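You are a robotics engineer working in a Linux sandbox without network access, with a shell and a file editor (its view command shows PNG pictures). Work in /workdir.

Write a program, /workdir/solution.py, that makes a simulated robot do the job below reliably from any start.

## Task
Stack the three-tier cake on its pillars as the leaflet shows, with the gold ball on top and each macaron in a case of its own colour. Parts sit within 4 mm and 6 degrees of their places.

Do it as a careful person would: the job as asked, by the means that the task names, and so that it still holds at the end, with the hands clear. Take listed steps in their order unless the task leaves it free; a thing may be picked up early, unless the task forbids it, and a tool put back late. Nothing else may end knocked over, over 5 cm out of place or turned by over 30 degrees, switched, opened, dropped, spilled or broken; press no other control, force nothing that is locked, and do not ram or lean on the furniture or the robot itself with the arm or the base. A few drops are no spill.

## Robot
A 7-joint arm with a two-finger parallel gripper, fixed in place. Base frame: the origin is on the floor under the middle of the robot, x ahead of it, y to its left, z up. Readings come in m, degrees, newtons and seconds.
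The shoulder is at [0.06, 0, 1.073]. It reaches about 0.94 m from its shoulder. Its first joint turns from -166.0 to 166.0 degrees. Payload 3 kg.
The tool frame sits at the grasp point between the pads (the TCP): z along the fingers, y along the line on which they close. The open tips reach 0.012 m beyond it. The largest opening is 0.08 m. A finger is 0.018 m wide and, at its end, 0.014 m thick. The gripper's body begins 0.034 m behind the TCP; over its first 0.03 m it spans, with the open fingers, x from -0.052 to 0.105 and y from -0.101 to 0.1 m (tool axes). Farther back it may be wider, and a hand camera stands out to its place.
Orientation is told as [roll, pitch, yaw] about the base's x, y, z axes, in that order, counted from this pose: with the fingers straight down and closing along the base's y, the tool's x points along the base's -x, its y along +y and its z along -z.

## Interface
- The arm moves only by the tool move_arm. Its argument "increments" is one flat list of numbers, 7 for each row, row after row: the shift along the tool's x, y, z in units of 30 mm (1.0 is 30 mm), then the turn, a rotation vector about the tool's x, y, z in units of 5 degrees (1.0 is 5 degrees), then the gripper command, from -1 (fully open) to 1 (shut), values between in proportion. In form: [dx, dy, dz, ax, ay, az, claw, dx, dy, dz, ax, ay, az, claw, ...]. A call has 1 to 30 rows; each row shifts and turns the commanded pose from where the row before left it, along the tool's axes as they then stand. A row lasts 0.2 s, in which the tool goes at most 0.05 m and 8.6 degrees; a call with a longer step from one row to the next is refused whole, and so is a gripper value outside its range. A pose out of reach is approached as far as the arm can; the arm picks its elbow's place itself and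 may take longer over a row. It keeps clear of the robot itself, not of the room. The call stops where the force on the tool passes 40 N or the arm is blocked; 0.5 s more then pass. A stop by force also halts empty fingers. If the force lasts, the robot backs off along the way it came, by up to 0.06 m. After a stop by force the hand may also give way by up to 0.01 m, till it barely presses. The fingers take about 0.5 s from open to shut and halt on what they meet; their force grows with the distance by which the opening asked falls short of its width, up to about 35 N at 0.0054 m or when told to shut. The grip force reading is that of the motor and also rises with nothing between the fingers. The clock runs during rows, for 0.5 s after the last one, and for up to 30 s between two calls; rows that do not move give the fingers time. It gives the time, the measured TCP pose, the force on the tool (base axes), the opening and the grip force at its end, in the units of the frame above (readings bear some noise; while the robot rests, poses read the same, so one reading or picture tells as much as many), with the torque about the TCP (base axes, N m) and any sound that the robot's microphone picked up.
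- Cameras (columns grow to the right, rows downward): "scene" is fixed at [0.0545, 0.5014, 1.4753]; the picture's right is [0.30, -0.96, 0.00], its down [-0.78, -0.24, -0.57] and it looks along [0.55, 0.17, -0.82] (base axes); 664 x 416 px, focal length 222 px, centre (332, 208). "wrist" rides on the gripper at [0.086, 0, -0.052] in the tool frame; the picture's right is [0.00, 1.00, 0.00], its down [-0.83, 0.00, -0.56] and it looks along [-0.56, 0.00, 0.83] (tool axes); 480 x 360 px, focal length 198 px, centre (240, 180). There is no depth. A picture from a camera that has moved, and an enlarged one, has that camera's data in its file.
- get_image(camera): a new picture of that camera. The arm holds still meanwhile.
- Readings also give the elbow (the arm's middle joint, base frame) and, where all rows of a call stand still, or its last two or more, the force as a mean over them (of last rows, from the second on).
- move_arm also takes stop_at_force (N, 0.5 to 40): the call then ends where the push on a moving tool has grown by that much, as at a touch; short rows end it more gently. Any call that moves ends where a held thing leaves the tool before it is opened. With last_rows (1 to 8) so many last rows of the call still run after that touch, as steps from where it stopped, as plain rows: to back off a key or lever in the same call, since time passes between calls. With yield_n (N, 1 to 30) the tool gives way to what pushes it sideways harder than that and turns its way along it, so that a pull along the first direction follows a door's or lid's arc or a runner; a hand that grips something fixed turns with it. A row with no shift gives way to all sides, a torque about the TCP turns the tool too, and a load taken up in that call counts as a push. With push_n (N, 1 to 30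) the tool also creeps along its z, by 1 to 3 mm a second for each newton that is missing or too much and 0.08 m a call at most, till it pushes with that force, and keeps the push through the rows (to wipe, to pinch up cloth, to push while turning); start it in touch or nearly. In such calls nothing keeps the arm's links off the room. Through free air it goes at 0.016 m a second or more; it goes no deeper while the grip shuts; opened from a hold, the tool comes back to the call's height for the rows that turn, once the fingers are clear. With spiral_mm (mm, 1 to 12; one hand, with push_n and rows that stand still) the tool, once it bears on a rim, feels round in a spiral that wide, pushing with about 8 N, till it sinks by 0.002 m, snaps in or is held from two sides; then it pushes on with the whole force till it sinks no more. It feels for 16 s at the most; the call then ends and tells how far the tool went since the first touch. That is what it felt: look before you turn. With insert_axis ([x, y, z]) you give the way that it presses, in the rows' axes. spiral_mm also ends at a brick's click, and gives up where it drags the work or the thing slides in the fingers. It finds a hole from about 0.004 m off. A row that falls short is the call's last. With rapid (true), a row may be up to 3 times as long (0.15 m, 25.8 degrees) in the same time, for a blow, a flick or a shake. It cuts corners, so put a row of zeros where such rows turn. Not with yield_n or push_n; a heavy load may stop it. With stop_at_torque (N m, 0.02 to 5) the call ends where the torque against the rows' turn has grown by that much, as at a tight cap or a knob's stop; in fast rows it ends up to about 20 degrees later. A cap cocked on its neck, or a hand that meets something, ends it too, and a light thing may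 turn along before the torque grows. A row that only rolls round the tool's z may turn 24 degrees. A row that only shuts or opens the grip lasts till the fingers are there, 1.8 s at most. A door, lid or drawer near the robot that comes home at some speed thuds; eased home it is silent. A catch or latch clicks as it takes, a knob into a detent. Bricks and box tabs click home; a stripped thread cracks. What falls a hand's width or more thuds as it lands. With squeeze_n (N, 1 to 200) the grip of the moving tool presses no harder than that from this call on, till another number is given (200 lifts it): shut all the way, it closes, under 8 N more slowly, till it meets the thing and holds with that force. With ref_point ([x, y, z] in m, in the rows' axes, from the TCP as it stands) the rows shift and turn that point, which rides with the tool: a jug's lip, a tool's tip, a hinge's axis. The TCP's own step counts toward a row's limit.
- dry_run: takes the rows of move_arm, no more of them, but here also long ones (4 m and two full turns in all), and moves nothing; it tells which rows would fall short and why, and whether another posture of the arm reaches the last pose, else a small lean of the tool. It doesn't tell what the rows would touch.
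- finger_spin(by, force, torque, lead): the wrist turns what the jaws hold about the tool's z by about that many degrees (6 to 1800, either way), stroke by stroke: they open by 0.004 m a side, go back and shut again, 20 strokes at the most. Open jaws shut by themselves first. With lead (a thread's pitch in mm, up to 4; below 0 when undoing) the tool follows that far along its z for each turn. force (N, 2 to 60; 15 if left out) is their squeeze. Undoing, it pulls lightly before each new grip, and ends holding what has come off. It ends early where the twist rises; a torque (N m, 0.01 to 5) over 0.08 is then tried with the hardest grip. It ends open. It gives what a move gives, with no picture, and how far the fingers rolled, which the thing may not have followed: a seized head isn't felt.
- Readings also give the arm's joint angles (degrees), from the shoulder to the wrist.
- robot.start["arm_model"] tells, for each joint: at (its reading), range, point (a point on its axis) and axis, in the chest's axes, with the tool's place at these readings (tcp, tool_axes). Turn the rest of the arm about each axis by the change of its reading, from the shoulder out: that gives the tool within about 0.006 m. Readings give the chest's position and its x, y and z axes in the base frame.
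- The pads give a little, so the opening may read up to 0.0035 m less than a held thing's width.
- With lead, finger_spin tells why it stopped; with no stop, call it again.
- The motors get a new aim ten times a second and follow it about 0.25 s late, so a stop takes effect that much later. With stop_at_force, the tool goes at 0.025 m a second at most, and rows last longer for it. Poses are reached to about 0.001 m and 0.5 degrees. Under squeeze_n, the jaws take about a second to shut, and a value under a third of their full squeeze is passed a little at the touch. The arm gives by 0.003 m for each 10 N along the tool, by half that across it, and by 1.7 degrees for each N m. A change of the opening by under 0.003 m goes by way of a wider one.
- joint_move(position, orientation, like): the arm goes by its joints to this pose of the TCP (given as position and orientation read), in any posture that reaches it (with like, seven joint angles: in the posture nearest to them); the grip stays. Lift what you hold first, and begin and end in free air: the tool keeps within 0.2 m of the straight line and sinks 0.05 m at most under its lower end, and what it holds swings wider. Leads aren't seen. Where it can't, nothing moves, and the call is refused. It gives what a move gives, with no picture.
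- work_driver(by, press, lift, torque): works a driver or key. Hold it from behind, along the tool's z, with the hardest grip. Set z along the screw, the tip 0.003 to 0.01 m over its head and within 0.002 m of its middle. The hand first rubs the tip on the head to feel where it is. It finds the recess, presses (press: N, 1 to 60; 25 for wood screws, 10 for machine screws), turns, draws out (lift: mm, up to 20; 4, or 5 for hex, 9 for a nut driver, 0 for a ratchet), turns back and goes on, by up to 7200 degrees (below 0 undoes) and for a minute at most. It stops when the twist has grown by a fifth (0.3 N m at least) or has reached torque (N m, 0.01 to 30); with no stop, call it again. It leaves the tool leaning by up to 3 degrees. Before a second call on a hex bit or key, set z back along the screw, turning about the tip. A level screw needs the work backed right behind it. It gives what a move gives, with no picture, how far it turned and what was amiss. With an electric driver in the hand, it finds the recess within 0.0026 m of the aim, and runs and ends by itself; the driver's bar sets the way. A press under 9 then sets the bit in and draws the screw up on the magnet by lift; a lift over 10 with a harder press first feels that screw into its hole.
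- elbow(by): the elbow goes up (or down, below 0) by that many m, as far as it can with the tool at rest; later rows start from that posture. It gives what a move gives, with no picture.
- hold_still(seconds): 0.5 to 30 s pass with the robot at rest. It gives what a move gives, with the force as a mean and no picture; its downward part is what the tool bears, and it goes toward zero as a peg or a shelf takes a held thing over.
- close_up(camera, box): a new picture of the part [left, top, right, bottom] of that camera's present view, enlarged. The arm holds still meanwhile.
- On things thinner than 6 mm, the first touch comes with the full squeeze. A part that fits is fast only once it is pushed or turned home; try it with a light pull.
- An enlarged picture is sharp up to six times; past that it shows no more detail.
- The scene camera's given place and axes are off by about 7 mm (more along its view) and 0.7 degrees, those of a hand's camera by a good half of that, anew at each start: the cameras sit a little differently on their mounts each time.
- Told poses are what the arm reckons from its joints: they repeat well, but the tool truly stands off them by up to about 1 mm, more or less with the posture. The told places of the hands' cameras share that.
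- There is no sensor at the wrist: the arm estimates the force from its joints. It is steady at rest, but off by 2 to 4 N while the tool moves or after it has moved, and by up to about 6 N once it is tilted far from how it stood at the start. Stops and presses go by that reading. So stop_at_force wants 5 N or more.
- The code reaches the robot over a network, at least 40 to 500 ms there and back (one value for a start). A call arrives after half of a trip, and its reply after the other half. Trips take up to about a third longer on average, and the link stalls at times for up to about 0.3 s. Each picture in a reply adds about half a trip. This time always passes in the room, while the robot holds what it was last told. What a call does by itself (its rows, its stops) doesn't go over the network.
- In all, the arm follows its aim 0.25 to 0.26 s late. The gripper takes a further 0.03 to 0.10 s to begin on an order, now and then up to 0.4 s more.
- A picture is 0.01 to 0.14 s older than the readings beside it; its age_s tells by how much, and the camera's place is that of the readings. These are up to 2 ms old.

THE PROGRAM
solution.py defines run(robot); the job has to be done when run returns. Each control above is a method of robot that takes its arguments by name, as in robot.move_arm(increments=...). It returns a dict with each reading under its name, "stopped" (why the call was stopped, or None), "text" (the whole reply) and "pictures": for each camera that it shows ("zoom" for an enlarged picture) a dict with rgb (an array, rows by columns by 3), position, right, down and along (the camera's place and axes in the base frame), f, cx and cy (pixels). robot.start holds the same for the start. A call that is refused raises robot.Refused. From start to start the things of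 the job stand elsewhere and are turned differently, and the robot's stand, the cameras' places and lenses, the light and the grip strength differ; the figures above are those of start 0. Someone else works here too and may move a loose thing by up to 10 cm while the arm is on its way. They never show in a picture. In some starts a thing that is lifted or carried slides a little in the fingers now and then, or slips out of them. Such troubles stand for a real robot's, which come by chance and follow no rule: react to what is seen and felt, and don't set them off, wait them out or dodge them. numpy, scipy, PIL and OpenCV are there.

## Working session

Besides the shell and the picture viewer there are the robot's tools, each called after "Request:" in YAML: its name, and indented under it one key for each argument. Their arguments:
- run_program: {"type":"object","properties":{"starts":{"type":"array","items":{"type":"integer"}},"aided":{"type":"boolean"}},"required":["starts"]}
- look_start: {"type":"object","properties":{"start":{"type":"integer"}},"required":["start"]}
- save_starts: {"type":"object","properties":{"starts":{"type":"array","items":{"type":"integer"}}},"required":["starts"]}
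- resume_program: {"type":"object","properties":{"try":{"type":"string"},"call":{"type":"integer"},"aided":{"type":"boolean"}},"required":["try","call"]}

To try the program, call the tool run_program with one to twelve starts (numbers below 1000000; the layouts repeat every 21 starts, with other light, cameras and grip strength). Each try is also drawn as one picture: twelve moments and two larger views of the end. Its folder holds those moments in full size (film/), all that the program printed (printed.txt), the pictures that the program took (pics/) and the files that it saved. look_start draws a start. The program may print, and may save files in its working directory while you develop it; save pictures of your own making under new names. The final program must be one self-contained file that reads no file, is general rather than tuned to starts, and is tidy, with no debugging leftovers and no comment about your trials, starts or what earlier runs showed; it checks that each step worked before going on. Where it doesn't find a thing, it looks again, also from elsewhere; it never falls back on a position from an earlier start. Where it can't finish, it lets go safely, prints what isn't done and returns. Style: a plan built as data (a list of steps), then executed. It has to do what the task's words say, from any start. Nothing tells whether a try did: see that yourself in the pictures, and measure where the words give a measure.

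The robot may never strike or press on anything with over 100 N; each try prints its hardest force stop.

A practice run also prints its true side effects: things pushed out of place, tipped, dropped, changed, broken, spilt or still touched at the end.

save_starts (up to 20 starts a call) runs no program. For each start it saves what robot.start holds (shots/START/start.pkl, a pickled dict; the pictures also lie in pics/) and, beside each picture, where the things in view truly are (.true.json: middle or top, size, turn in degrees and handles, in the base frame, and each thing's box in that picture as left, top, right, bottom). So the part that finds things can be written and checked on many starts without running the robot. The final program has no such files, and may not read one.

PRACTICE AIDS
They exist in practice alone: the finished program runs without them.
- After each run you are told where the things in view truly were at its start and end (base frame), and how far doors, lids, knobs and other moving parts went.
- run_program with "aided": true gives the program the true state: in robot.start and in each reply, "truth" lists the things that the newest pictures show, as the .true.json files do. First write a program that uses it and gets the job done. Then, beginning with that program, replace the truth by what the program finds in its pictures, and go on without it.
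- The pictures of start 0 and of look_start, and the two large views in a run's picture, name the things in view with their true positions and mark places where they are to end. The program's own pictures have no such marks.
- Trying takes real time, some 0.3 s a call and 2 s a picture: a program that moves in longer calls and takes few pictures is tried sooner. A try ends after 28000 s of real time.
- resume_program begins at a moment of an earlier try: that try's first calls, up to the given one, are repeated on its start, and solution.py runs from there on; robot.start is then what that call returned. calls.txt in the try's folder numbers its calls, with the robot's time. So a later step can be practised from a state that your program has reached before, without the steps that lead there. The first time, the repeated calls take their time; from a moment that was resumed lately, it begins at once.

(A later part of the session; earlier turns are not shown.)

```bash
cd /workdir; cat src/25_models.py src/40_find.py
```

```text
# ------------------------------------------------------------------------------------------ shapes

@dataclass(frozen=True, eq=False)
class Grip:
    """A way to hold a part across a width, with the hand's pose and the offset it comes from in the part's frame.

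    The fingers come at one opening and let go at another. A risk marks a grip that is only taken where the others are awkward.
    """
    pose: Pose
    width: float
    opening: float
    release: float
    squeeze: float
    lead_in: tuple = (0.0, 0.0, 0.0)
    risk: float = 0.0

    def moved(self, by):
        return replace(self, pose=by @ self.pose, lead_in=by.R @ self.lead_in)


def pinch(height, pitch, depth=0.003):
    """The hand in a part's frame, with the pads' middle on the part's axis."""
    axes = hand_axes(0.0, pitch)
    return Pose(height * Z - depth * axes[:, 2], axes)


class Shape:
    """A kind of thing, of which the job has a count.

    Drums (radius, bottom, top, rounding) enclose it. Turns about its axis leave it the same, and so does turning it
    over where it is reversible. A part is seated in one of its grips; its spare grips only serve to move it on the
    counter, where it is let go in one of its tips and then lies as in its resting pose. In the hand it may be off by
    its play, or have slid. Once dropped, it is sought by its colour, width and core, in any of its attitudes, till a
    sure share of its edges is seen.
    """
    name, count, drums, turns, reversible = "", 1, (), range(0, 360, 15), False
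    middle, size, resting, tips, grips, spare_grips = np.zeros(3), 0.0, Pose(), [Pose()], (), ()
    colour, width, core, attitudes, sure = "", 0.0, np.zeros(1), (), 0.85
    play, slides = (1, 1, 2, 1, 1.5, 1), (3, 0, 6, 0, 7, 0)
    speed, hover, headroom, tries = 0.18, 0.05, 0.022, 7

    @cached_property
    def symmetries(self):
        sides = [Pose()] + [Pose(2 * self.middle, turn(Y, 180))] * self.reversible
        return [side @ spin(yaw) for side in sides for yaw in self.turns]

    def variants(self, pose):
        return [pose @ symmetry for symmetry in self.symmetries]

    def centred(self, point, attitude):
        return Pose(point, attitude) @ Pose(-self.middle)

    def lookalikes(self, pose):
        """Other poses that may be taken for this one at first sight."""
        return [self.centred(pose(self.middle), attitude) for attitude in self.attitudes]

    def all_of(self, grips):
        return [grip.moved(symmetry) for grip in grips for symmetry in self.symmetries]

    def solids(self, pose):
        return [Drum(pose, *drum) for drum in self.drums]

    @cached_property
    def skin(self):
        return np.vstack([circle(radius - (rounding if z in (bottom, top) else 0), z, 24 if radius > 0.03 else 8)
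                          for radius, bottom, top, rounding in self.drums
                          for z in np.linspace(bottom, top, 3 + int((top - bottom) / 0.02))])

    @cached_property
    def flesh(self):
        """Points well inside the first drum."""
        radius, bottom, top, _ = self.drums[0]
        inset = min(0.4 * radius, 0.006)
        return np.vstack([circle(share * (radius - inset), z, 8) for share in (0.4, 0.85)
                          for z in np.linspace(bottom + 1.3 * inset, top - 1.3 * inset, 7)])


class Macaron(Shape):
    RADIUS, HEIGHT = 0.0207, 0.024
    SHELL = [(0.012, 0.012), (0.0165, 0.0108), (0.0202, 0.0075), (RADIUS, 0.0049), (0.0201, 0.0032)]
    BODY = revolved([(radius, 0.012 + side * z) for radius, z in SHELL for side in (-1, 1)])
    drums, middle, size, width = [(RADIUS, 0.0, HEIGHT, 0.007)], HEIGHT / 2 * Z, 0.024, 2 * RADIUS
    count, reversible, headroom, play = 2, True, 0.04, (2, 1, 2, 1.5, 3, 1.5)
    attitudes = [pointing(axis) for axis in directions(90)[:45]]

    def __init__(self, colour):
        self.name, self.colour = f"{colour} macaron", colour
        self.grips = [Grip(pinch(0.0075 + 0.0127 * np.cos(np.radians(45 - abs(pitch))), pitch), self.width, 0.058, 0.051, 12)
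                      for pitch in range(-50, 51, 10)]
        self.spare_grips = self.grips + [Grip(pinch(self.HEIGHT / 2 + lift, pitch, 0.006), self.width, 0.05, 0.049, 12, risk=1.0)
                                         for pitch in range(-90, 91, 15) for lift in (0.0, 0.005)]
        self.tips = [Pose(), self.centred(0.02 * Z, turn(Y, 35))]

    def edges(self, view, pose):
        outline, eye = outline_edge(view, pose, self.BODY, "colour"), pose.inverse(view.pose.p) - self.middle
        radius, z = self.SHELL[-1]
        filling = circle_edge(view, pose, self.middle + np.sign(eye[2]) * z * Z, radius, "colour")
        facing = np.sum(unit(flat(filling.points)) * unit(eye + self.middle - filling.points), axis=1) > 0.45
        return [outline.where(np.abs(outline.points[:, 2] - self.middle[2]) > 0.0045),
                filling.where(facing & (view.pixel_size(pose.p) < 0.0005))]


class Pillar(Shape):
    count, reversible, sure = 4, True, 0.8
    play, slides = (0.15, 1, 2, 1, 1.5, 1), (0, 0, 14, 0, 7, 0)

    def __init__(self, name, radius, length, colour):
        self.name, self.radius, self.length, self.colour = name, radius, length, colour
        self.drums, self.middle, self.size = [(radius, 0.0, length, 0.003)], length / 2 * Z, length / 2
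        self.width, self.core = 2 * radius, np.linspace(-1, 1, 9) * (length / 2 - radius)
        self.body = revolved([(radius - 0.002, 0.0), (radius, 0.003), (radius, length - 0.003), (radius - 0.002, length)])
        self.resting = Pose(radius * Z, turn(Y, 90)) @ Pose(-self.middle)
        self.grips = [self.grip(pinch(length - 0.019 + abs(pitch) * 1e-4, pitch)) for pitch in (0, -15, 15, -25, 25, -35, -45)]
        self.grips += [self.shallow_grip(length - 0.022, pitch) for pitch in (-45, 65)]
        self.spare_grips = [self.shallow_grip(share * length, pitch) for share in (0.25, 0.5, 0.75) for pitch in (-90, -75, -60, -45, 65)]

    def lookalikes(self, pose):
        return [pose @ Pose(shift * Z) for shift in span(0.04, 0.004)]

    def grip(self, pose, risk=0.0):
        return Grip(pose, 2 * self.radius, 2 * self.radius + 0.013, 2 * self.radius + 0.01, 25, risk=risk)

    def shallow_grip(self, height, pitch):
        """A grip that keeps the fingers' corners off the counter on which the pillar lies."""
        along, across, _ = np.abs(heading(pitch))
        return self.grip(pinch(height, pitch, FINGER_TIP + (0.0013 + 0.009 * along - self.radius) / across), 1.5)

    def edges(self, view, pose):
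        ends = [circle_edge(view, pose, z * Z, self.radius - 0.002, "colour", 1, 32) for z, side in ((0.0, -1), (self.length, 1))
                if side * unit(view.pose.p - pose(z * Z)) @ pose.axis > 0.4]
        return [outline_edge(view, pose, self.body, "colour", 120)] + ends


class Ball(Shape):
    RADIUS, CENTRE, STICK = 0.016, 0.056, 0.003
    name, colour, middle, size, width = "gold ball", "gold", CENTRE * Z, 0.06, 2 * RADIUS
    drums = [(RADIUS, CENTRE - RADIUS, CENTRE + RADIUS, RADIUS), (STICK, 0.0, CENTRE, 0.002)]
    STICK_BODY = revolved([(0.0015, 0.0), (STICK - 0.0001, 0.004), (STICK - 0.0001, CENTRE - RADIUS + 0.004)])
    play, slides, tries = (2, 1, 3, 3, 3, 3), (3, 0, 6, 0, 18, 0), 3
    resting = Pose(RADIUS * Z, turn(Y, 76.0)) @ Pose(-CENTRE * Z)
    attitudes = [turn(Z, yaw) @ turn(Y, tilt) for tilt in (0, 55, 76, 100, 130, 180) for yaw in range(0, 360, 10 if tilt % 180 else 360)]

    def __init__(self):
        """The hand camera can tell how the stick slants only in a grip that is nearly in line with it."""
        self.grips = [self.grip(pinch(self.CENTRE, pitch, 0.005), 2.0 * (pitch < -35)) for pitch in range(0, -41, -5)]
        self.spare_grips = []
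        for yaw, pitch in itertools.product(range(0, 360, 10), (-26, -13, 0, 13, 26, 35, 44)):
            for depth, risk in ((0.005, 0.0), (0.008, 2.0)):
                pose = self.resting.inverse @ spin(yaw) @ pinch(self.RADIUS, pitch, depth)
                if clearance(np.outer(np.linspace(0.0, 0.04, 21), Z), finger_solids(pose, 2 * self.RADIUS)) > self.STICK + 0.0005:
                    self.spare_grips.append(self.grip(pose, risk))
                    break

    def grip(self, pose, risk=0.0):
        return Grip(pose, 2 * self.RADIUS, 0.043, 0.041, 20, risk=risk)

    def edges(self, view, pose):
        eye, radius = pose.inverse(view.pose.p) - self.middle, self.RADIUS - 0.0003
        share = radius / np.linalg.norm(eye)
        rim = self.middle + radius * circle(np.sqrt(1 - share ** 2), share, 60) @ swing(Z, eye).T
        stick = outline_edge(view, pose, self.STICK_BODY, "light", 450)
        return [outline_edge(view, pose, rim, "colour", 60), stick.where((stick.points[:, 2] < 0.001) | (np.arange(450) % 9 == 0))]


class Tier(Shape):
    """A cake with gold-ringed sockets in its top."""
    turns, attitudes, sure = range(0, 360, 90), [turn(Z, yaw) for yaw in range(0, 90, 5)], 0.7

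    def __init__(self, name, radius, height, socket_circle, ring, socket_depth):
        self.name, self.radius, self.height, self.ring, self.socket_depth = name, radius, height, ring, socket_depth
        self.sockets = circle(socket_circle, height, 4 if socket_circle else 1)
        self.socket_floors = [Pose(socket - socket_depth * Z) for socket in self.sockets]
        self.middle, self.drums = height / 2 * Z, [(socket_circle + 0.02, height - 0.001, height, 0.0)]

    def socket_edges(self, view, pose):
        if unit(view.pose.p - pose(self.height * Z)) @ pose.axis < 0.3:
            return []
        return [circle_edge(view, pose, centre, radius, "warm", falls, 32)
                for centre in self.sockets for radius, falls in zip(self.ring, (-1, 1))]

    edges = socket_edges


class BottomTier(Tier):
    BOARD, BOARD_TOP = 0.148, 0.012
    CASE_CIRCLE, CASE_RADIUS, CASE_DEPTH = 0.1173, 0.025, 0.006

    def __init__(self, *measures):
        super().__init__(*measures)
        self.size = self.BOARD
        self.drums = [(self.BOARD, 0.0, self.BOARD_TOP, 0.0), (self.radius, 0.0, self.height, 0.003)]

    def edges(self, view, pose):
        board = revolved([(self.BOARD, 0.0), (self.BOARD, self.BOARD_TOP)], 180)
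        return self.socket_edges(view, pose) + [outline_edge(view, pose, board, "gold", 160)]


class UpperTier(Tier):
    """A cake on a plate that has a rim of sixteen flats, and four cups for feet.

    Only the plate is touched. It is carried with a finger under it that reaches in to a tuck from its axis, or as near
    to that as the feet allow. For that it is first slid to the counter's edge, and may be turned by one of its twists.
    """
    RIM_BOTTOM, RIM_TOP, RIM_WALL, FLAT, CUP_DEPTH = 0.016, 0.0299, 0.003, 22.5, 0.016
    speed, hover, twists = 0.12, 0.055, (0.0,)
    play, slides = (2, 1, 2, 3, 3, 1.5), (3, 1, 3, 5, 5, 1.5)

    def __init__(self, *measures, colour, rim, foot, foot_circle, tuck):
        super().__init__(*measures)
        self.colour, self.width = colour, 2 * self.radius
        self.rim, self.size, self.foot, self.feet, self.tuck = rim, rim + 0.005, foot, circle(foot_circle, 0.0, 4), tuck
        self.drums = [(foot_circle + foot, 0.0, self.RIM_BOTTOM, 0.0), (rim, self.RIM_BOTTOM, self.RIM_TOP, 0.0),
                      (self.radius, self.RIM_BOTTOM, self.height, 0.005)]
        self.cake = revolved([(self.radius, self.RIM_TOP)] + [
            (self.radius - inset, self.height - drop) for inset, drop in ((0, 0.005), (0.0015, 0.0015), (0.005, 0))], 90)
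        self.grips = [self.level_grip(direction, side) for direction in range(0, 90, 15) for side in (0, 180)]

    def level_grip(self, direction, side):
        """The hand level, one finger under the plate and one on its rim."""
        axes = turn(Z, direction - 90) @ turn(X, -90) @ hand_axes(side)
        for short in np.arange(0.0, 0.006, 0.0005):
            pose = Pose((self.tuck + short + FINGER_TIP) * heading(direction) + (self.RIM_BOTTOM + self.RIM_TOP) / 2 * Z, axes)
            if clearance(self.feet + 0.01 * Z, finger_solids(pose, self.RIM_TOP - self.RIM_BOTTOM)) > self.foot + 0.0028:
                break
        return Grip(pose, self.RIM_TOP - self.RIM_BOTTOM, 0.023, 0.022, 200, 0.03 * heading(direction), 500 * short)

    def cake_edge(self, view, pose):
        outline = outline_edge(view, pose, self.cake, "colour", 160)
        return outline.where(outline.points[:, 2] > self.RIM_TOP + 0.003)

    def edges(self, view, pose):
        wall = circle_edge(view, pose, self.RIM_BOTTOM * Z, self.rim, "colour", 1, 120)
        facing = np.sum(unit(flat(wall.points)) * unit(pose.inverse(view.pose.p) - wall.points), axis=1) > 0.25
        return self.socket_edges(view, pose) + [wall.where(facing), self.cake_edge(view, pose)] + [
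            circle_edge(view, pose, self.RIM_TOP * Z, radius, "light", falls, 120)
            for radius, falls in ((self.rim, 1), (self.rim - self.RIM_WALL, -1))]


class DrawnTier(UpperTier):
    """An upper tier that is heavy enough to stay level while it is drawn along by its rim."""
    LEAN, BITE, twists = 20.0, 0.0095, span(75, 7.5)

    @cached_property
    def spare_grips(self):
        return [self.rim_grip(side).moved(spin(direction - 90)) for direction in np.arange(self.FLAT / 2, 360, self.FLAT) for side in (0, 180)]

    def rim_grip(self, side):
        """The hand astride the rim, leaning outward so that the inner finger clears the cake."""
        axes, slope = turn(X, -self.LEAN) @ hand_axes(side), np.radians(self.LEAN)
        width, along = (self.RIM_WALL + self.BITE * np.sin(slope)) / np.cos(slope), axes[:, 2]
        inner_edge = np.array([0.0, self.rim - self.RIM_WALL, self.RIM_TOP])
        pose = Pose(inner_edge + (width / 2 + 0.0008) * np.cross(X, along) + (self.BITE - FINGER_TIP) * along, axes)
        return Grip(pose, width, width + 0.004, width + 0.004, 14, (0.0, 0.016 * np.tan(slope) - 0.003, 0.016))

    def sliding_grips(self, start, place, outward):
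        """The rim grips on the leading side; on a short way that is the side toward the counter's edge."""
        way = place.p - start.p + 0.03 * outward
        askew = [max(angle_between(flat(end.R @ grip.pose.p), way) for end in (start, place)) for grip in self.spare_grips]
        return [replace(grip, risk=np.square(angle / 40)) for grip, angle in zip(self.spare_grips, askew) if angle < 60]


class PushedTier(UpperTier):
    """A light upper tier, which would tip in a rim grip and is pushed instead."""
    SPREAD, TOUCH_HEIGHT = 0.05, 0.0215

    def sliding_grips(self, start, place, outward):
        """The open fingers behind the rim, with the corners of their tips against it."""
        way, grips = unit(flat(start.inverse(place.p))), []
        touch = self.TOUCH_HEIGHT * Z - np.sqrt(self.rim ** 2 - (self.SPREAD / 2) ** 2) * way
        for side, pitch, risk in ((0, 0, 0.0), (0, -15, 0.0), (180, 25, 0.5), (180, 35, 0.5)):
            axes = hand_axes(bearing(way) + side, pitch)
            corner = axes @ [0.009 if side else -0.009, 0.0, FINGER_TIP]
< truncated lines 274-379 >
...p) + height * Z, min(1.2 * drop + 0.03, 0.55), step)


def spot_cake(view, counter):
    """Where a large blue disc stands on gold, roughly."""
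    chart = Map(flat(SHOULDER) + (counter + 0.05) * Z, 1.0, 0.005)
    blue, shown = chart.draw(view, "blue")
    gold = chart.draw(view, "gold")[0] * shown
    score = np.minimum(chart.mean(blue * shown > 0.5, 0, 0.08), 1.5 * chart.mean(gold > 0.5, 0.095, 0.16))
    return [flat(p) + counter * Z for p, _ in chart.peaks([score], 0.22, 0.3, 1)]


def spot_sockets(tier, view, chart, least=0.45):
    """Poses at which a tier's four dark sockets show on a map at the height of its top."""
    light, shown = chart.draw(view, "light")
    inner, outer = tier.ring
    darkness = np.tanh(2 * (chart.mean(light, inner, outer + 0.002) - chart.mean(light, 0, inner - 0.003))) * shown
    darkness = cv2.GaussianBlur(np.sqrt(np.maximum(darkness, 0)), (0, 0), 0.0012 / chart.step)
    yaws = range(0, 90, 3)
    scores = [np.prod([slid_image(darkness, turn(Z, yaw) @ socket / chart.step) for socket in tier.sockets], axis=0) ** 0.5
              for yaw in yaws]
    return [upright(p - tier.height * Z, yaws[k]) for p, k in chart.peaks(scores, least, 0.08, 2)]


def spot_discs(view, colour, height, radius, cake):
    """Where patches of a colour and size lie off the cake board."""
    chart = chart_below(view, height)
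    tint = np.prod(chart.draw(view, colour), axis=0) * (np.linalg.norm(flat(chart.points - cake.p), axis=2) > BOTTOM.BOARD + 0.004)
    score = chart.mean(tint, 0, radius) - 2.4 * chart.mean(tint, 1.7 * radius + 0.01, 1.7 * radius + 0.018)
    return [p for p, _ in chart.peaks([score], 0.3, 2.6 * radius, 16)]


def spot_slate(view, counter):
    """Points of the counter that something flat and dark covers."""
    chart = chart_below(view, counter, 0.01)
    light, shown = chart.draw(view, "light")
    return chart.points[chart.mean((light < -0.4) * shown * (chart.draw(view, "blue")[0] < 0.3), 0, 0.025) > 0.8]


def spot_rack(view, counter):
    chart = chart_below(view, counter + 0.025, 0.004)
    wood = np.prod(chart.draw(view, "wood"), axis=0)
    length, width, _ = np.subtract(RACK.HIGH, RACK.LOW)
    yaws = range(0, 180, 4)
    scores = [2.2 * chart.bar(wood, yaw, length, width) - 2.0 * chart.bar(wood, yaw, length + 0.04, width + 0.04) for yaw in yaws]
    return [upright(flat(p) + counter * Z, yaws[k]) for p, k in chart.peaks(scores, 0.25, 0.15, 2)]


def evidence_of(shape, view, height, known):
    """A picture of how much each pixel looks like the middle of a part; what the known bodies cover counts as unseen."""
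    width = shape.width * view.f / (view.pose.p[2] - height)
    tint = cv2.GaussianBlur(view.channel(shape.colour), (0, 0), width / 5)
    evidence = tint * np.max([view.standing_out(scale * width, len(shape.core) > 1) for scale in (1.0, 1.6)], axis=0)
    for body in known:
        outline = cv2.convexHull(np.int32(np.clip(view.project(body), -3000, 3000)))
        cv2.polylines(cv2.fillConvexPoly(evidence, outline, UNSEEN), [outline], True, UNSEEN, 4)
    return np.where(view.channel("free") > 0, evidence, np.float32(UNSEEN))


def spot_strays(shape, views, centre, known, solids, most=5):
    """Poses near a point of the counter at which a part stands out in all views, and rests on the counter or the solids."""
    pictures = [evidence_of(shape, view, centre[2] + 0.03, known) for view in views]

    def evidence(points):
        grids = (np.float32(view.project(points)).reshape(len(points), -1, 2) for view in views)
        seen = [cv2.remap(picture, grid, None, cv2.INTER_LINEAR, borderValue=UNSEEN) for picture, grid in zip(pictures, grids)]
        return (np.prod(np.add(seen, 0.1), axis=0) ** (1 / len(views))).reshape(points.shape[:-1])

    def gaps(points):
        return np.minimum(clearance(points[..., None, :], solids), points[..., 2] - centre[2]) - shape.width / 2

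    def cores(axes):
        return cells[:, None, None] + axes[..., None, :] * shape.core[:, None]

    cells = centre + np.stack(np.meshgrid(span(0.25, 0.004), span(0.25, 0.004), np.arange(0.008, 0.33, 0.004)), axis=-1)
    cells = cells.reshape(-1, 3)[np.argsort(-evidence(cells).ravel())[:60000]]
    cells = cells[np.abs(gaps(cells) - shape.core[-1] / 2) < shape.core[-1] / 2 + 0.3 * shape.width][:5000]
    if not len(cells):
        return []
    axes = directions(600)[:300 if len(shape.core) > 1 else 1]
    axes = axes[np.argsort(-evidence(cores(axes)).mean(axis=2) - (axes[:, 2] == 1), axis=1)[:, :6]]
    gap, half = gaps(cores(axes)), len(shape.core) // 2
    rests = (gap[..., :half + 1].min(axis=2) < 0.005) & ((gap[..., half:].min(axis=2) < 0.005) | (axes[..., 2] == 1))
    scores, found = evidence(cores(axes)).mean(axis=2) * rests * (gap.min(axis=2) > -0.3 * shape.width), []
    while len(found) < most and scores.max() > 0.25:
        cell, axis = np.unravel_index(scores.argmax(), scores.shape)
        found.append(shape.centred(cells[cell], pointing(axes[cell, axis])))
        scores[clearance(cells[:, None], shape.solids(found[-1])) < 0.006] = 0
    return found


def measure_stray(shape, views, guess, solids, rounds=1):
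    """Measures a part of which little more than the place is known."""
    gauge, pose = Gauge(shape, views, solids), guess
    for _ in range(rounds):
        rough = gauge.hunt(pose, (5, 5, 4, 7, 7, 7))
        rivals = sorted(shape.lookalikes(rough), key=lambda rival: -gauge.contrast(rival, 0.002))[:3]
        starts = [pose, rough] + [gauge.hunt(rival, (2, 2, 2, 4, 4, 4), (0.002, 0.0012), 600) for rival in rivals]
        pose, support = max((gauge.fit(start, (4, 4, 4, 6, 6, 6)) for start in starts), key=lambda found: found[1])
    return pose if isinstance(shape, Tier) else min(shape.variants(pose), key=lambda variant: variant.lean).unspun, support


def measure_rack(view, guess, solids):
    """The rack's pose, turned so that its row of gold pillars is where the picture has it."""
    gauge = Gauge(RACK, [view], solids)
    start = gauge.search(guess, (span(9, 3), span(9, 3), [0], [0], [0], span(6, 2)), 0.003)
    pose, support = gauge.fit(guess, (10, 10, 0, 0, 0, 6), start=start)

    def gold_row(candidate):
        tops = np.array([(candidate @ place)(z * Z) for shape, place in RACK.stock() if shape is SHORT for z in (0.07, 0.08, 0.09)])
        return view.sample("yellow", view.project(tops)).mean()

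    return max((pose, pose @ spin(180)), key=gold_row), support


def measure_loose(shape, views, guess, solids, reach=0.009):
    """Measures a part that rests near a guessed pose."""
    gauge, shifts = Gauge(shape, views, solids), span(reach * 1e3, 1.5)
    start = gauge.search(guess, (shifts, shifts, [0], [0], [0], [0]), 0.0015)
    if isinstance(shape, Tier):
        return gauge.fit(guess, (10, 10, 1, 0.7, 0.7, 4 * (len(shape.sockets) > 1)), start=start)
    return gauge.fit(guess, (10, 10, 2.5, 5, 5, 5), start=start)


def measure_ball(views, centre, solids):
    """Measures a ball that lies on its stick, whichever way that points."""
    axes = turn(Y, 74.0)
    guess, gauge = Pose(centre - axes @ BALL.middle, axes), Gauge(BALL, views, solids)
    poses = [guess.turned(turn(Z, yaw), centre) for yaw in range(0, 360, 20)]
    starts = [gauge.search(pose, (span(4, 2), span(4, 2), [0], [0], [0], span(10, 2.5)), 0.0015) for pose in poses]
    ranked = sorted((gauge.changed(pose, start) for pose, start in zip(poses, starts)), key=gauge.contrast)
    return max((gauge.fit(pose, (10, 10, 2.5, 4, 4, 8)) for pose in ranked[-2:]), key=lambda found: found[1])


def find_stick(views, pose, solids):
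    """The ball's pose, turned to where the views show its stick as a crisp and bright bar, if they do anywhere."""
    axes, centre, solids = directions(8000), pose(BALL.middle), solids + BALL.solids(pose)[:1]
    points = centre - axes[:, None] * np.linspace(BALL.RADIUS + 0.003, 0.036, 8)[:, None]
    shown, count = 0.0, 3.0
    for view in views:
        across = unit(np.cross(axes[:, None], points - view.pose.p))
        light = [view.sample("light", view.project(points + offset * across)) for offset in (-0.0042, -0.0018, 0.0018, 0.0042)]
        seen = view.shows(view.project(points)) & ~hidden(points.reshape(-1, 3), view.pose.p, solids).reshape(len(axes), -1)
        steps = np.clip(np.minimum(light[1] - light[0], light[2] - light[3]) / 0.4, 0, 1)
        shown += np.sum(seen * steps * view.sample("white", view.project(points)), axis=1)
        count += seen.sum(axis=1)
    return BALL.centred(centre, pointing(axes[np.argmax(shown / count)])) if np.max(shown / count) > 0.56 else pose


def measure_feet(tier, views, pose, solids):
    """The tier's pose, turned to where low views show its feet."""
    gauge = Gauge(Feet(tier), views, solids)
    guess = max((pose @ spin(yaw) for yaw in np.arange(-45, 45, 2.0)), key=lambda p: gauge.contrast(p, 0.001))
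    seen, support = gauge.fit(guess, (0.7, 0.7, 0.5, 0, 0, 3), (0.0015, 0.0008))
    return pose @ spin(seen.yaw - pose.yaw), support


def landmarks(views):
    """Points in space of the features that two views share."""
    sift, seen, points = cv2.SIFT_create(1500, contrastThreshold=0.015), [], [np.zeros((0, 3))]
    for view in views:
        grey, free = (cv2.resize(np.uint8(image), None, fx=2, fy=2, interpolation=cv2.INTER_CUBIC)
                      for image in (view.rgb.mean(axis=2), view.channel("free")))
        keys, marks = sift.detectAndCompute(grey, free)
        if len(keys) > 10:
            seen.append((view.pose.p, view.ray((np.array([key.pt for key in keys]) - 0.5) / 2), marks))
    for (a, rays_a, marks_a), (b, rays_b, marks_b) in itertools.combinations(seen, 2):
        pairs = np.array([(m.queryIdx, m.trainIdx) for m, n in cv2.BFMatcher().knnMatch(marks_a, marks_b, k=2)
                          if m.distance < 0.8 * n.distance], int).reshape(-1, 2)
        u, v = rays_a[pairs[:, 0]], rays_b[pairs[:, 1]]
        normal = np.cross(u, v)
        size = np.maximum(np.sum(normal * normal, axis=1), 1e-9)
        s, t = (np.sum(np.cross(b - a, ray) * normal, axis=1) / size for ray in (v, u))
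        p, q = a + s[:, None] * u, b + t[:, None] * v
        points.append(((p + q) / 2)[(np.linalg.norm(p - q, axis=1) < 0.003) & (size > 0.02) & (s > 0.1) & (t > 0.1)])
    return np.vstack(points)


def find_leaflet(views, cake):
    """The pose of the steep, printed sheet behind the cake, or None."""
    points = landmarks(views)
    points = points[(points[:, 2] > cake.p[2] + 0.025) & (np.linalg.norm(flat(points - cake.p), axis=1) > 0.17)]
    if len(points) < 40:
        return None
    a, b, c = points[np.random.default_rng(0).integers(len(points), size=(3, 1500))]
    normals = unit(np.cross(b - a, c - a))
    on_plane = np.abs(normals @ points.T - np.sum(normals * a, axis=1)[:, None]) < 0.004
    points = points[on_plane[np.argmax(on_plane.sum(axis=1) * (np.linalg.norm(flat(normals), axis=1) > 0.6))]]
    if len(points) < 40:
        return None
    middle = points.mean(axis=0)
    normal = np.linalg.svd(points - middle, full_matrices=False)[2][2]
    normal = normal * np.sign(normal @ (SHOULDER - middle))
    along = unit(np.cross(Z, normal))
    up = np.cross(normal, along)
    guess = Pose(middle - up * (middle[2] - cake.p[2]) / up[2], np.column_stack([along, up, normal]))
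    gauge = Gauge(LEAFLET, views, frame=guess.R)
    return gauge.changed(guess, gauge.search(guess, (span(120, 2), [0], [0], [0], [0], [0]), 0.004))


def find_brink(views, solids, origin, yaws, stretch):
    """The edge of the counter that has about one of these directions, some way out from a point on the counter, or None."""
    brink, found, slack = Brink(*stretch), [], float(len(yaws) > 1)

    def agreement(pose):
        """A line on the floor fits in one view only, so the best view is left out."""
        return sum(sorted(Gauge(brink, [view], solids).contrast(pose, 0.003) for view in views)[:-1])

    for yaw, distance in itertools.product(yaws, (0.2, 0.35, 0.5)):
        guess = upright(origin - distance * heading(yaw + 90), yaw)
        gauge = Gauge(brink, views, solids, guess.R)
        rough = gauge.changed(guess, gauge.search(guess, ([0], span(80, 3), [0], [0], [0], span(8 * slack, 0.5)), 0.003))
        found.append(gauge.fit(rough, (0, 6, 0, 0, 0, slack), (0.006, 0.004)))
    return max((pose for pose, support in found if support > 0.5 and agreement(pose) > 25), key=agreement, default=None)


def calibrate(lens, views, cake):
    """Finds how the hand camera sits, and with it the bottom tier, from views of the sockets."""
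    traces, clear = [], 0
    for view in views:
        gauge = Gauge(SOCKETS, [view])
        for rough in spot_sockets(BOTTOM, view, Map(cake(BOTTOM.height * Z), 0.1, 0.001), 0.2)[:1]:
            rough = upright(rough.p, cake.yaw + wrap(rough.yaw - cake.yaw, 90))
            seen, support = gauge.fit(rough, (9, 9, 9, 1, 1, 3), (0.002, 0.0012, 0.0007))
            if support > 0.7:
                traces, clear = traces + [(edge, trace(edge, seen, 0.0006)) for edge in gauge.edges(seen)], clear + 1
    if clear < 4:
        raise Trouble("the bottom tier's sockets aren't clear in the pictures")

    def apply(values):
        lens.mount = Pose(values[:3] / 1e3, turn(values[3:6]))
        return upright(cake.p + values[6:9] / 1e3, cake.yaw + values[9])

    doubt, values = np.array([4, 4, 6, 0.4, 0.4, 0.4, 50, 50, 50, 10]), np.zeros(10)
    for near in (5.0, 0.4):
        values = least_squares(lambda v: np.r_[misses(apply(v), traces), 0.3 * v / doubt], values,
                               loss="soft_l1", f_scale=near).x
    if np.median(np.abs(misses(apply(values), traces))) > 0.4:
        raise Trouble("the views of the bottom tier disagree")
    return apply(values)


def counter_colour(view, centre):
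    points = np.vstack([circle(radius, 0.0, 120) for radius in np.arange(0.165, 0.25, 0.01)]) + centre
    pixels = view.project(points)
    u, v = pixels[view.shows(pixels)].round().astype(int).T
    colours = view.rgb[v, u]
    colours = colours[colours.sum(axis=1) > np.percentile(colours.sum(axis=1), 35)]
    return np.float32(np.median(colours, axis=0))


def read_cases(view, cake):
    """The colour of each of the six cases and its place on the bottom tier; yellow is what is neither pink nor teal."""
    def tints(first):
        places = BOTTOM.CASE_CIRCLE * heading(first + 60.0 * np.arange(6)) + BOTTOM.BOARD_TOP * Z
        pixels = view.project(cake(places[:, None] + circle(0.012, 0.0, 12)))
        return places, np.array([view.sample(colour, pixels).mean(axis=1) for colour in ("pink", "teal")])

    places, shares = max((tints(first) for first in (15.0, 45.0)), key=lambda found: found[1].sum())
    colours = [("pink", "teal")[share.argmax()] if share.max() > 0.3 else "yellow" for share in shares.T]
    if any(colours.count(colour) != 2 for colour in MACARONS):
        raise Trouble("the cases' colours aren't clear")
    return list(zip(colours, places))
```

```bash
cd /workdir; cat src/50_scene.py
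```

```text
# ------------------------------------------------------------------------------------------- scene

class Scene:
    """What stands where. The first of the built and of the racked things carries the others."""

    def __init__(self, start):
        self.counter = USUAL_COUNTER_HEIGHT
        self.scene_camera = Drum(Pose(start["pictures"]["scene"]["position"]), 0.05, -0.02, 0.3)
        self.fixtures, self.built, self.racked, self.loose = [], [], [], []
        self.front = self.side = None
        self.covered, self.cases = [], []

    @property
    def cake(self):
        return self.built[0].pose

    def tier(self, shape):
        return next(thing for thing in self.built if thing.shape is shape)

    def solids(self, *without):
        return self.fixtures + solids_of(thing for thing in self.built + self.racked + self.loose if thing not in without)

    def above_counter(self, points):
        """Distances from the counter, which ends a little before its front edge once that is known."""
        height = points[..., 2] - self.counter
        return signed_distance(np.array([height, -self.front.inverse(points)[..., 1] - 0.004])) if self.front else height

    def inland(self, points):
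        """How far points lie within the counter's edges."""
        return np.minimum(self.front.inverse(points)[..., 1], self.side.inverse(points)[..., 1])

    def free_spots(self, thing, keep_off=()):
        """Some places on the counter, well apart, where a part can be left; the near, roomy and well reached first."""
        chart = Map(self.cake.p, 0.6, 0.01)
        spots, inside = chart.points, self.inland(chart.points)
        room = clearance(spots[:, :, None] + 0.01 * Z, self.solids(thing) + self.covered + list(keep_off), 0.2) - thing.shape.size
        way, reach = (np.linalg.norm(flat(spots - point), axis=2) for point in (thing.middle, SHOULDER))
        scores = 2 - 0.4 * way - np.abs(reach - 0.55) + 4 * np.minimum(room, 0.07) + 2 * np.minimum(inside, 0.11)
        return [spot for spot, _ in chart.peaks([scores * (room > 0.012) * (inside > 0.06) * (inside < 0.4)], 0.0, 0.07, 5)]

    def can_slide(self, tier, spots, solids):
        """Whether a tier has a straight and free way over the counter to each spot."""
        lanes = np.linspace(tier.pose.p, spots, 20, axis=1)[:, :, None] + 0.01 * Z
        room = clearance(lanes, solids + self.covered, 0.15) - tier.shape.rim
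        return room.min(axis=1) > np.minimum(0.012, room[:, 0] - 0.001)

    def districts(self):
        """Points spread over the part of the counter that is within reach."""
        points = [self.front([self.front.inverse(self.cake.p)[0] + along, inward, 0.0]) for along in span(0.9, 0.3) for inward in (0.15, 0.42)]
        return [point for point in points if apart(point, SHOULDER) < 0.85 and self.inland(point) > 0]

    def parts(self, shape):
        return [thing for thing in self.racked + self.loose if thing.shape is shape]

    def missing(self, shape):
        """Whether fewer parts of a shape are known than the job has."""
        return sum(thing.shape is shape for thing in self.built + self.racked + self.loose) < shape.count

    def used_up(self, shape):
        return sum(thing.shape is shape for thing in self.built) >= shape.count

    def forget(self, thing):
        for group in (self.built, self.racked, self.loose):
            if thing in group:
                group.remove(thing)

    @staticmethod
    def carry(group, pose):
        change = pose @ group[0].pose.inverse
        for thing in group:
            thing.pose = change @ thing.pose

    def note_edges(self, views):
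        """The counter's edge toward the robot, its end on the left of the cake, and where it is covered."""
        cake, solids = self.cake.p, self.solids()
        self.front = find_brink(views, solids, cake, azimuth(cake) - 90 + span(45, 15), (-0.5, 0.5))
        self.side = self.front and find_brink(views, solids, self.front(self.front.inverse(cake) * X), [self.front.yaw - 90], (-0.25, -0.01))
        if not self.side:
            raise Trouble("the counter's edges aren't clear in the pictures")
        dark = np.unique(np.round(np.vstack([spot_slate(view, self.counter) for view in views]) / 0.02), axis=0) * 0.02
        self.covered = [Drum(Pose(p), 0.02, -0.02, 0.02) for p in dark if self.inland(p) > 0.02]

    def note_rack(self, view):
        solids = self.fixtures + solids_of(self.built)
        for guess in spot_rack(view, self.counter):
            if view.shows(view.project(RACK.solids(guess)[0].corners)).all() and apart(guess.p, self.cake.p) > BOTTOM.BOARD + 0.03:
                pose, support = measure_rack(view, guess, solids)
                if support > 0.5 and self.racked:
                    self.carry(self.racked, pose)
                elif support > 0.5:
                    self.racked = [Thing(RACK, pose)] + [Thing(shape, pose @ place) for shape, place in RACK.stock()]

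    def sightings(self, view):
        """The parts on the counter that a view shows."""
        solids = self.fixtures + solids_of(self.built + self.racked)

        def free(point):
            return apart(point, SHOULDER) < 0.98 and self.inland(point) > 0 and not hidden(point[None], view.pose.p, solids, 0.005)[0]

        def spots(colour, height, radius):
            return [flat(p) + self.counter * Z for p in spot_discs(view, colour, self.counter + height, radius, self.cake) if free(p)]

        found = [(MIDDLE, *measure_loose(MIDDLE, [view], pose, solids), 0.33)
                 for pose in spot_sockets(MIDDLE, view, chart_below(view, self.counter + MIDDLE.height)) if free(pose(MIDDLE.middle))]
        found += [(TOP, *measure_loose(TOP, [view], upright(p), solids, 0.015), 0.45) for p in spots("blue", 0.05, 0.03)]
        for colour, shape in MACARONS.items():
            found += [(shape, *measure_loose(shape, [view], upright(p), solids), 0.33) for p in spots(colour, 0.018, 0.013)]
        found += [(BALL, *measure_ball([view], p + BALL.RADIUS * Z, solids), 0.7) for p in spots("gold", BALL.RADIUS, 0.011)]
        return [Thing(shape, pose) for shape, pose, support, least in sorted(found, key=lambda entry: entry[3] - entry[2])
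                if support > least and view.shows(view.project(pose(shape.skin))).mean() > 0.85]

    def support(self, thing, view):
        """How well a view bears a thing out; middling where it doesn't show the thing's place plainly."""
        points, solids = thing.pose(thing.shape.skin), self.solids(thing)
        in_plain_view = (angle_between(view.pose.p - thing.middle, Z) < 40 and view.shows(view.project(points)).all()
                         and hidden(points, view.pose.p, solids).mean() < 0.3)
        return Gauge(thing.shape, [view], solids).fit(thing.pose, (2, 2, 2, 2, 2, 2))[1] if in_plain_view else 0.5

    def note(self, view):
        """Brings the loose things and the rack up to date with a view; where two would overlap, the surer or larger counts."""
        self.note_rack(view)
        supports = {thing: self.support(thing, view) for thing in self.loose}
        doubtful = self.sightings(view) + [thing for thing in self.loose if 0.4 <= supports[thing] < 0.8]
        self.loose = [thing for thing in self.loose if supports[thing] >= 0.8]
        for thing in sorted(doubtful, key=lambda thing: not isinstance(thing.shape, Tier)):
            if clearance(thing.middle[None], solids_of(self.racked[:1] + self.loose)) > 0.003:
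                self.loose.append(thing)
        self.loose = [thing for thing in self.loose if not self.used_up(thing.shape)]

    def nests(self, shape):
        """Poses in the holes and hollows into which a part may have dropped."""
        if isinstance(shape, Macaron):
            return [self.cake @ spin(yaw) @ Pose(self.cases[0][1]) for yaw in range(0, 360, 30)]
        holes = [rack.pose @ place for rack in self.racked[:1] for _, place in RACK.stock()]
        holes += [tier.pose @ floor for tier in self.built if isinstance(tier.shape, Tier) for floor in tier.shape.socket_floors]
        return [] if isinstance(shape, Tier) else holes

    def strays(self, shape, views, point):
        """Where a lost part may lie near a point, the likeliest first; the board's gold is first masked, as it drowns the rest."""
        parts = [thing for thing in self.built if not isinstance(thing.shape, Tier)] + self.racked[1:] + self.loose
        known = [thing.pose(thing.shape.skin) for thing in parts] + [block.corners for block in self.fixtures]
        known += [self.cake(place + circle(BOTTOM.CASE_RADIUS)) for colour, place in self.cases if MACARONS[colour] is shape]
        solids, board = self.solids(), self.cake(circle(BOTTOM.BOARD, BOTTOM.BOARD_TOP))

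        def vacant(pose):
            middle = pose(shape.middle)
            return apart(middle, point) < 0.36 and self.inland(middle) > -0.005 and clearance(middle[None], solids_of(parts)) > 0.004

        def tinted(pose):
            return np.mean([view.sample(shape.colour, view.project(pose(shape.middle + circle(shape.width / 4)))) for view in views]) > 0.3

        guesses = [pose for masks in (known + [board], known) for pose in spot_strays(shape, views, point, masks, solids)]
        found = [measure_stray(shape, views, guess, solids) for guess in guesses + self.nests(shape) if vacant(guess)]
        things = []
        for pose, support in sorted(found, key=lambda entry: -entry[1]):
            if support > 0.55 and vacant(pose) and tinted(pose) and clearance(pose(shape.middle)[None], solids_of(things)) > 0:
                things.append(Thing(shape, pose))
        return things[:4]
```

```bash
cd /workdir; sed -n 272,372p src/25_models.py; sed -n 1,12p src/40_find.py
```

```text
            axes = hand_axes(bearing(way) + side, pitch)
            corner = axes @ [0.009 if side else -0.009, 0.0, FINGER_TIP]
            grips.append(Grip(Pose(touch - corner, axes), self.SPREAD, self.SPREAD, self.SPREAD, 0, -0.008 * way, risk))
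        return grips


class Feet(Shape):
    """The cups under an upper tier's plate."""

    def __init__(self, tier):
        self.tier, self.middle = tier, tier.middle
        self.foot = revolved([(tier.foot, 0.0), (tier.foot, tier.RIM_BOTTOM + 0.001)], 36)

    def solids(self, pose):
        return self.tier.solids(pose)[1:] + [Drum(pose @ Pose(foot), self.tier.foot, 0.0, 0.02) for foot in self.tier.feet]

    def edges(self, view, pose):
        return [outline_edge(view, pose, self.foot + foot, "colour", 60) for foot in self.tier.feet]


class Profile(Feet):
    """An upper tier as it is seen from the side."""

    def edges(self, view, pose):
        tier = self.tier
        plate = revolved([(tier.rim, tier.RIM_BOTTOM), (tier.rim, tier.RIM_TOP)], 90)
        return super().edges(view, pose) + [outline_edge(view, pose, plate, "colour", 160), tier.cake_edge(view, pose)]


class Rack(Shape):
    """The wooden block that holds the pillars, long ones in one row and short ones in the other."""
    LOW, HIGH, FLOOR = (-0.112, -0.046, 0.0), (0.112, 0.046, 0.031), 0.006
    COLUMNS, ROW = (-0.046, 0.0, 0.046, 0.092), 0.027
    name, middle, size = "rack", 0.03 * Z, 0.13

    def solids(self, pose):
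        return [Block(pose, self.LOW, self.HIGH)]

    def edges(self, view, pose):
        return [outline_edge(view, pose, self.solids(Pose())[0].corners, "wood", 160)]

    def stock(self):
        return [(shape, Pose([x, side * self.ROW, self.FLOOR])) for shape, side in ((LONG, -1), (SHORT, 1)) for x in self.COLUMNS]


class Leaflet(Shape):
    """A leaning sheet: x runs along its foot and y up its face."""
    WIDTH, HEIGHT = 0.42, 0.33

    def solids(self, pose):
        return [Block(pose, (-self.WIDTH / 2, 0.0, -0.12), (self.WIDTH / 2, self.HEIGHT, 0.0))]

    def edges(self, view, pose):
        sheet = np.array([(x * self.WIDTH / 2, y, 0.0) for x in (-1, 1) for y in (0.008, 0.2)])
        edge = outline_edge(view, pose, sheet, "light", 200)
        return [edge.where(np.abs(edge.points[:, 0]) > self.WIDTH / 2 - 1e-6)]


class Brink(Shape):
    """A stretch of the counter's edge: x runs along it and y inward."""

    def __init__(self, first, last):
        self.points = np.outer(np.linspace(first, last, 160), X)

    def edges(self, view, pose):
        along = unit(view.project(pose(self.points + 1e-3 * X)) - view.project(pose(self.points)))
        return [Edge(view, self.points, along[:, ::-1] * [-1, 1], "faint")]


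MACARONS = {colour: Macaron(colour) for colour in ("pink", "teal", "yellow")}
LONG, SHORT = Pillar("long pillar", 0.008, 0.110, "white"), Pillar("short pillar", 0.007, 0.092, "gold")
BOTTOM, SOCKETS = (kind("bottom tier", 0.09, 0.072, 0.0467, (0.0094, 0.0116), 0.060) for kind in (BottomTier, Tier))
MIDDLE = DrawnTier("middle tier", 0.06, 0.068, 0.034, (0.0084, 0.0106), 0.048,
                   colour="white", rim=0.082, foot=0.0125, foot_circle=0.0467, tuck=0.0635)
TOP = PushedTier("top tier", 0.037, 0.060, 0.0, (0.0044, 0.0066), 0.040,
                 colour="blue", rim=0.058, foot=0.0115, foot_circle=0.034, tuck=0.044)
BALL, RACK, LEAFLET = Ball(), Rack(), Leaflet()


@dataclass(eq=False)
class Thing:
    shape: Shape
    pose: Pose

    @property
    def middle(self):
        return self.pose(self.shape.middle)

    @property
    def solids(self):
        return self.shape.solids(self.pose)

    @property
    def way_out(self):
        """The direction in which it is lifted: along its axis where it may stand in a hole."""
        return self.pose.axis if self.shape in (LONG, SHORT, BALL) and self.pose.lean < 25 else Z


def solids_of(things):
    return [solid for thing in things for solid in thing.solids]


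# ----------------------------------------------------------------------------------------- finders

def chart_below(view, height, step=0.002):
    """A map of what a view shows steeply enough."""
    drop = view.pose.p[2] - height
    return Map(flat(view.pose.p) + height * Z, min(1.2 * drop + 0.03, 0.55), step)


def spot_cake(view, counter):
    """Where a large blue disc stands on gold, roughly."""
    chart = Map(flat(SHOULDER) + (counter + 0.05) * Z, 1.0, 0.005)
```

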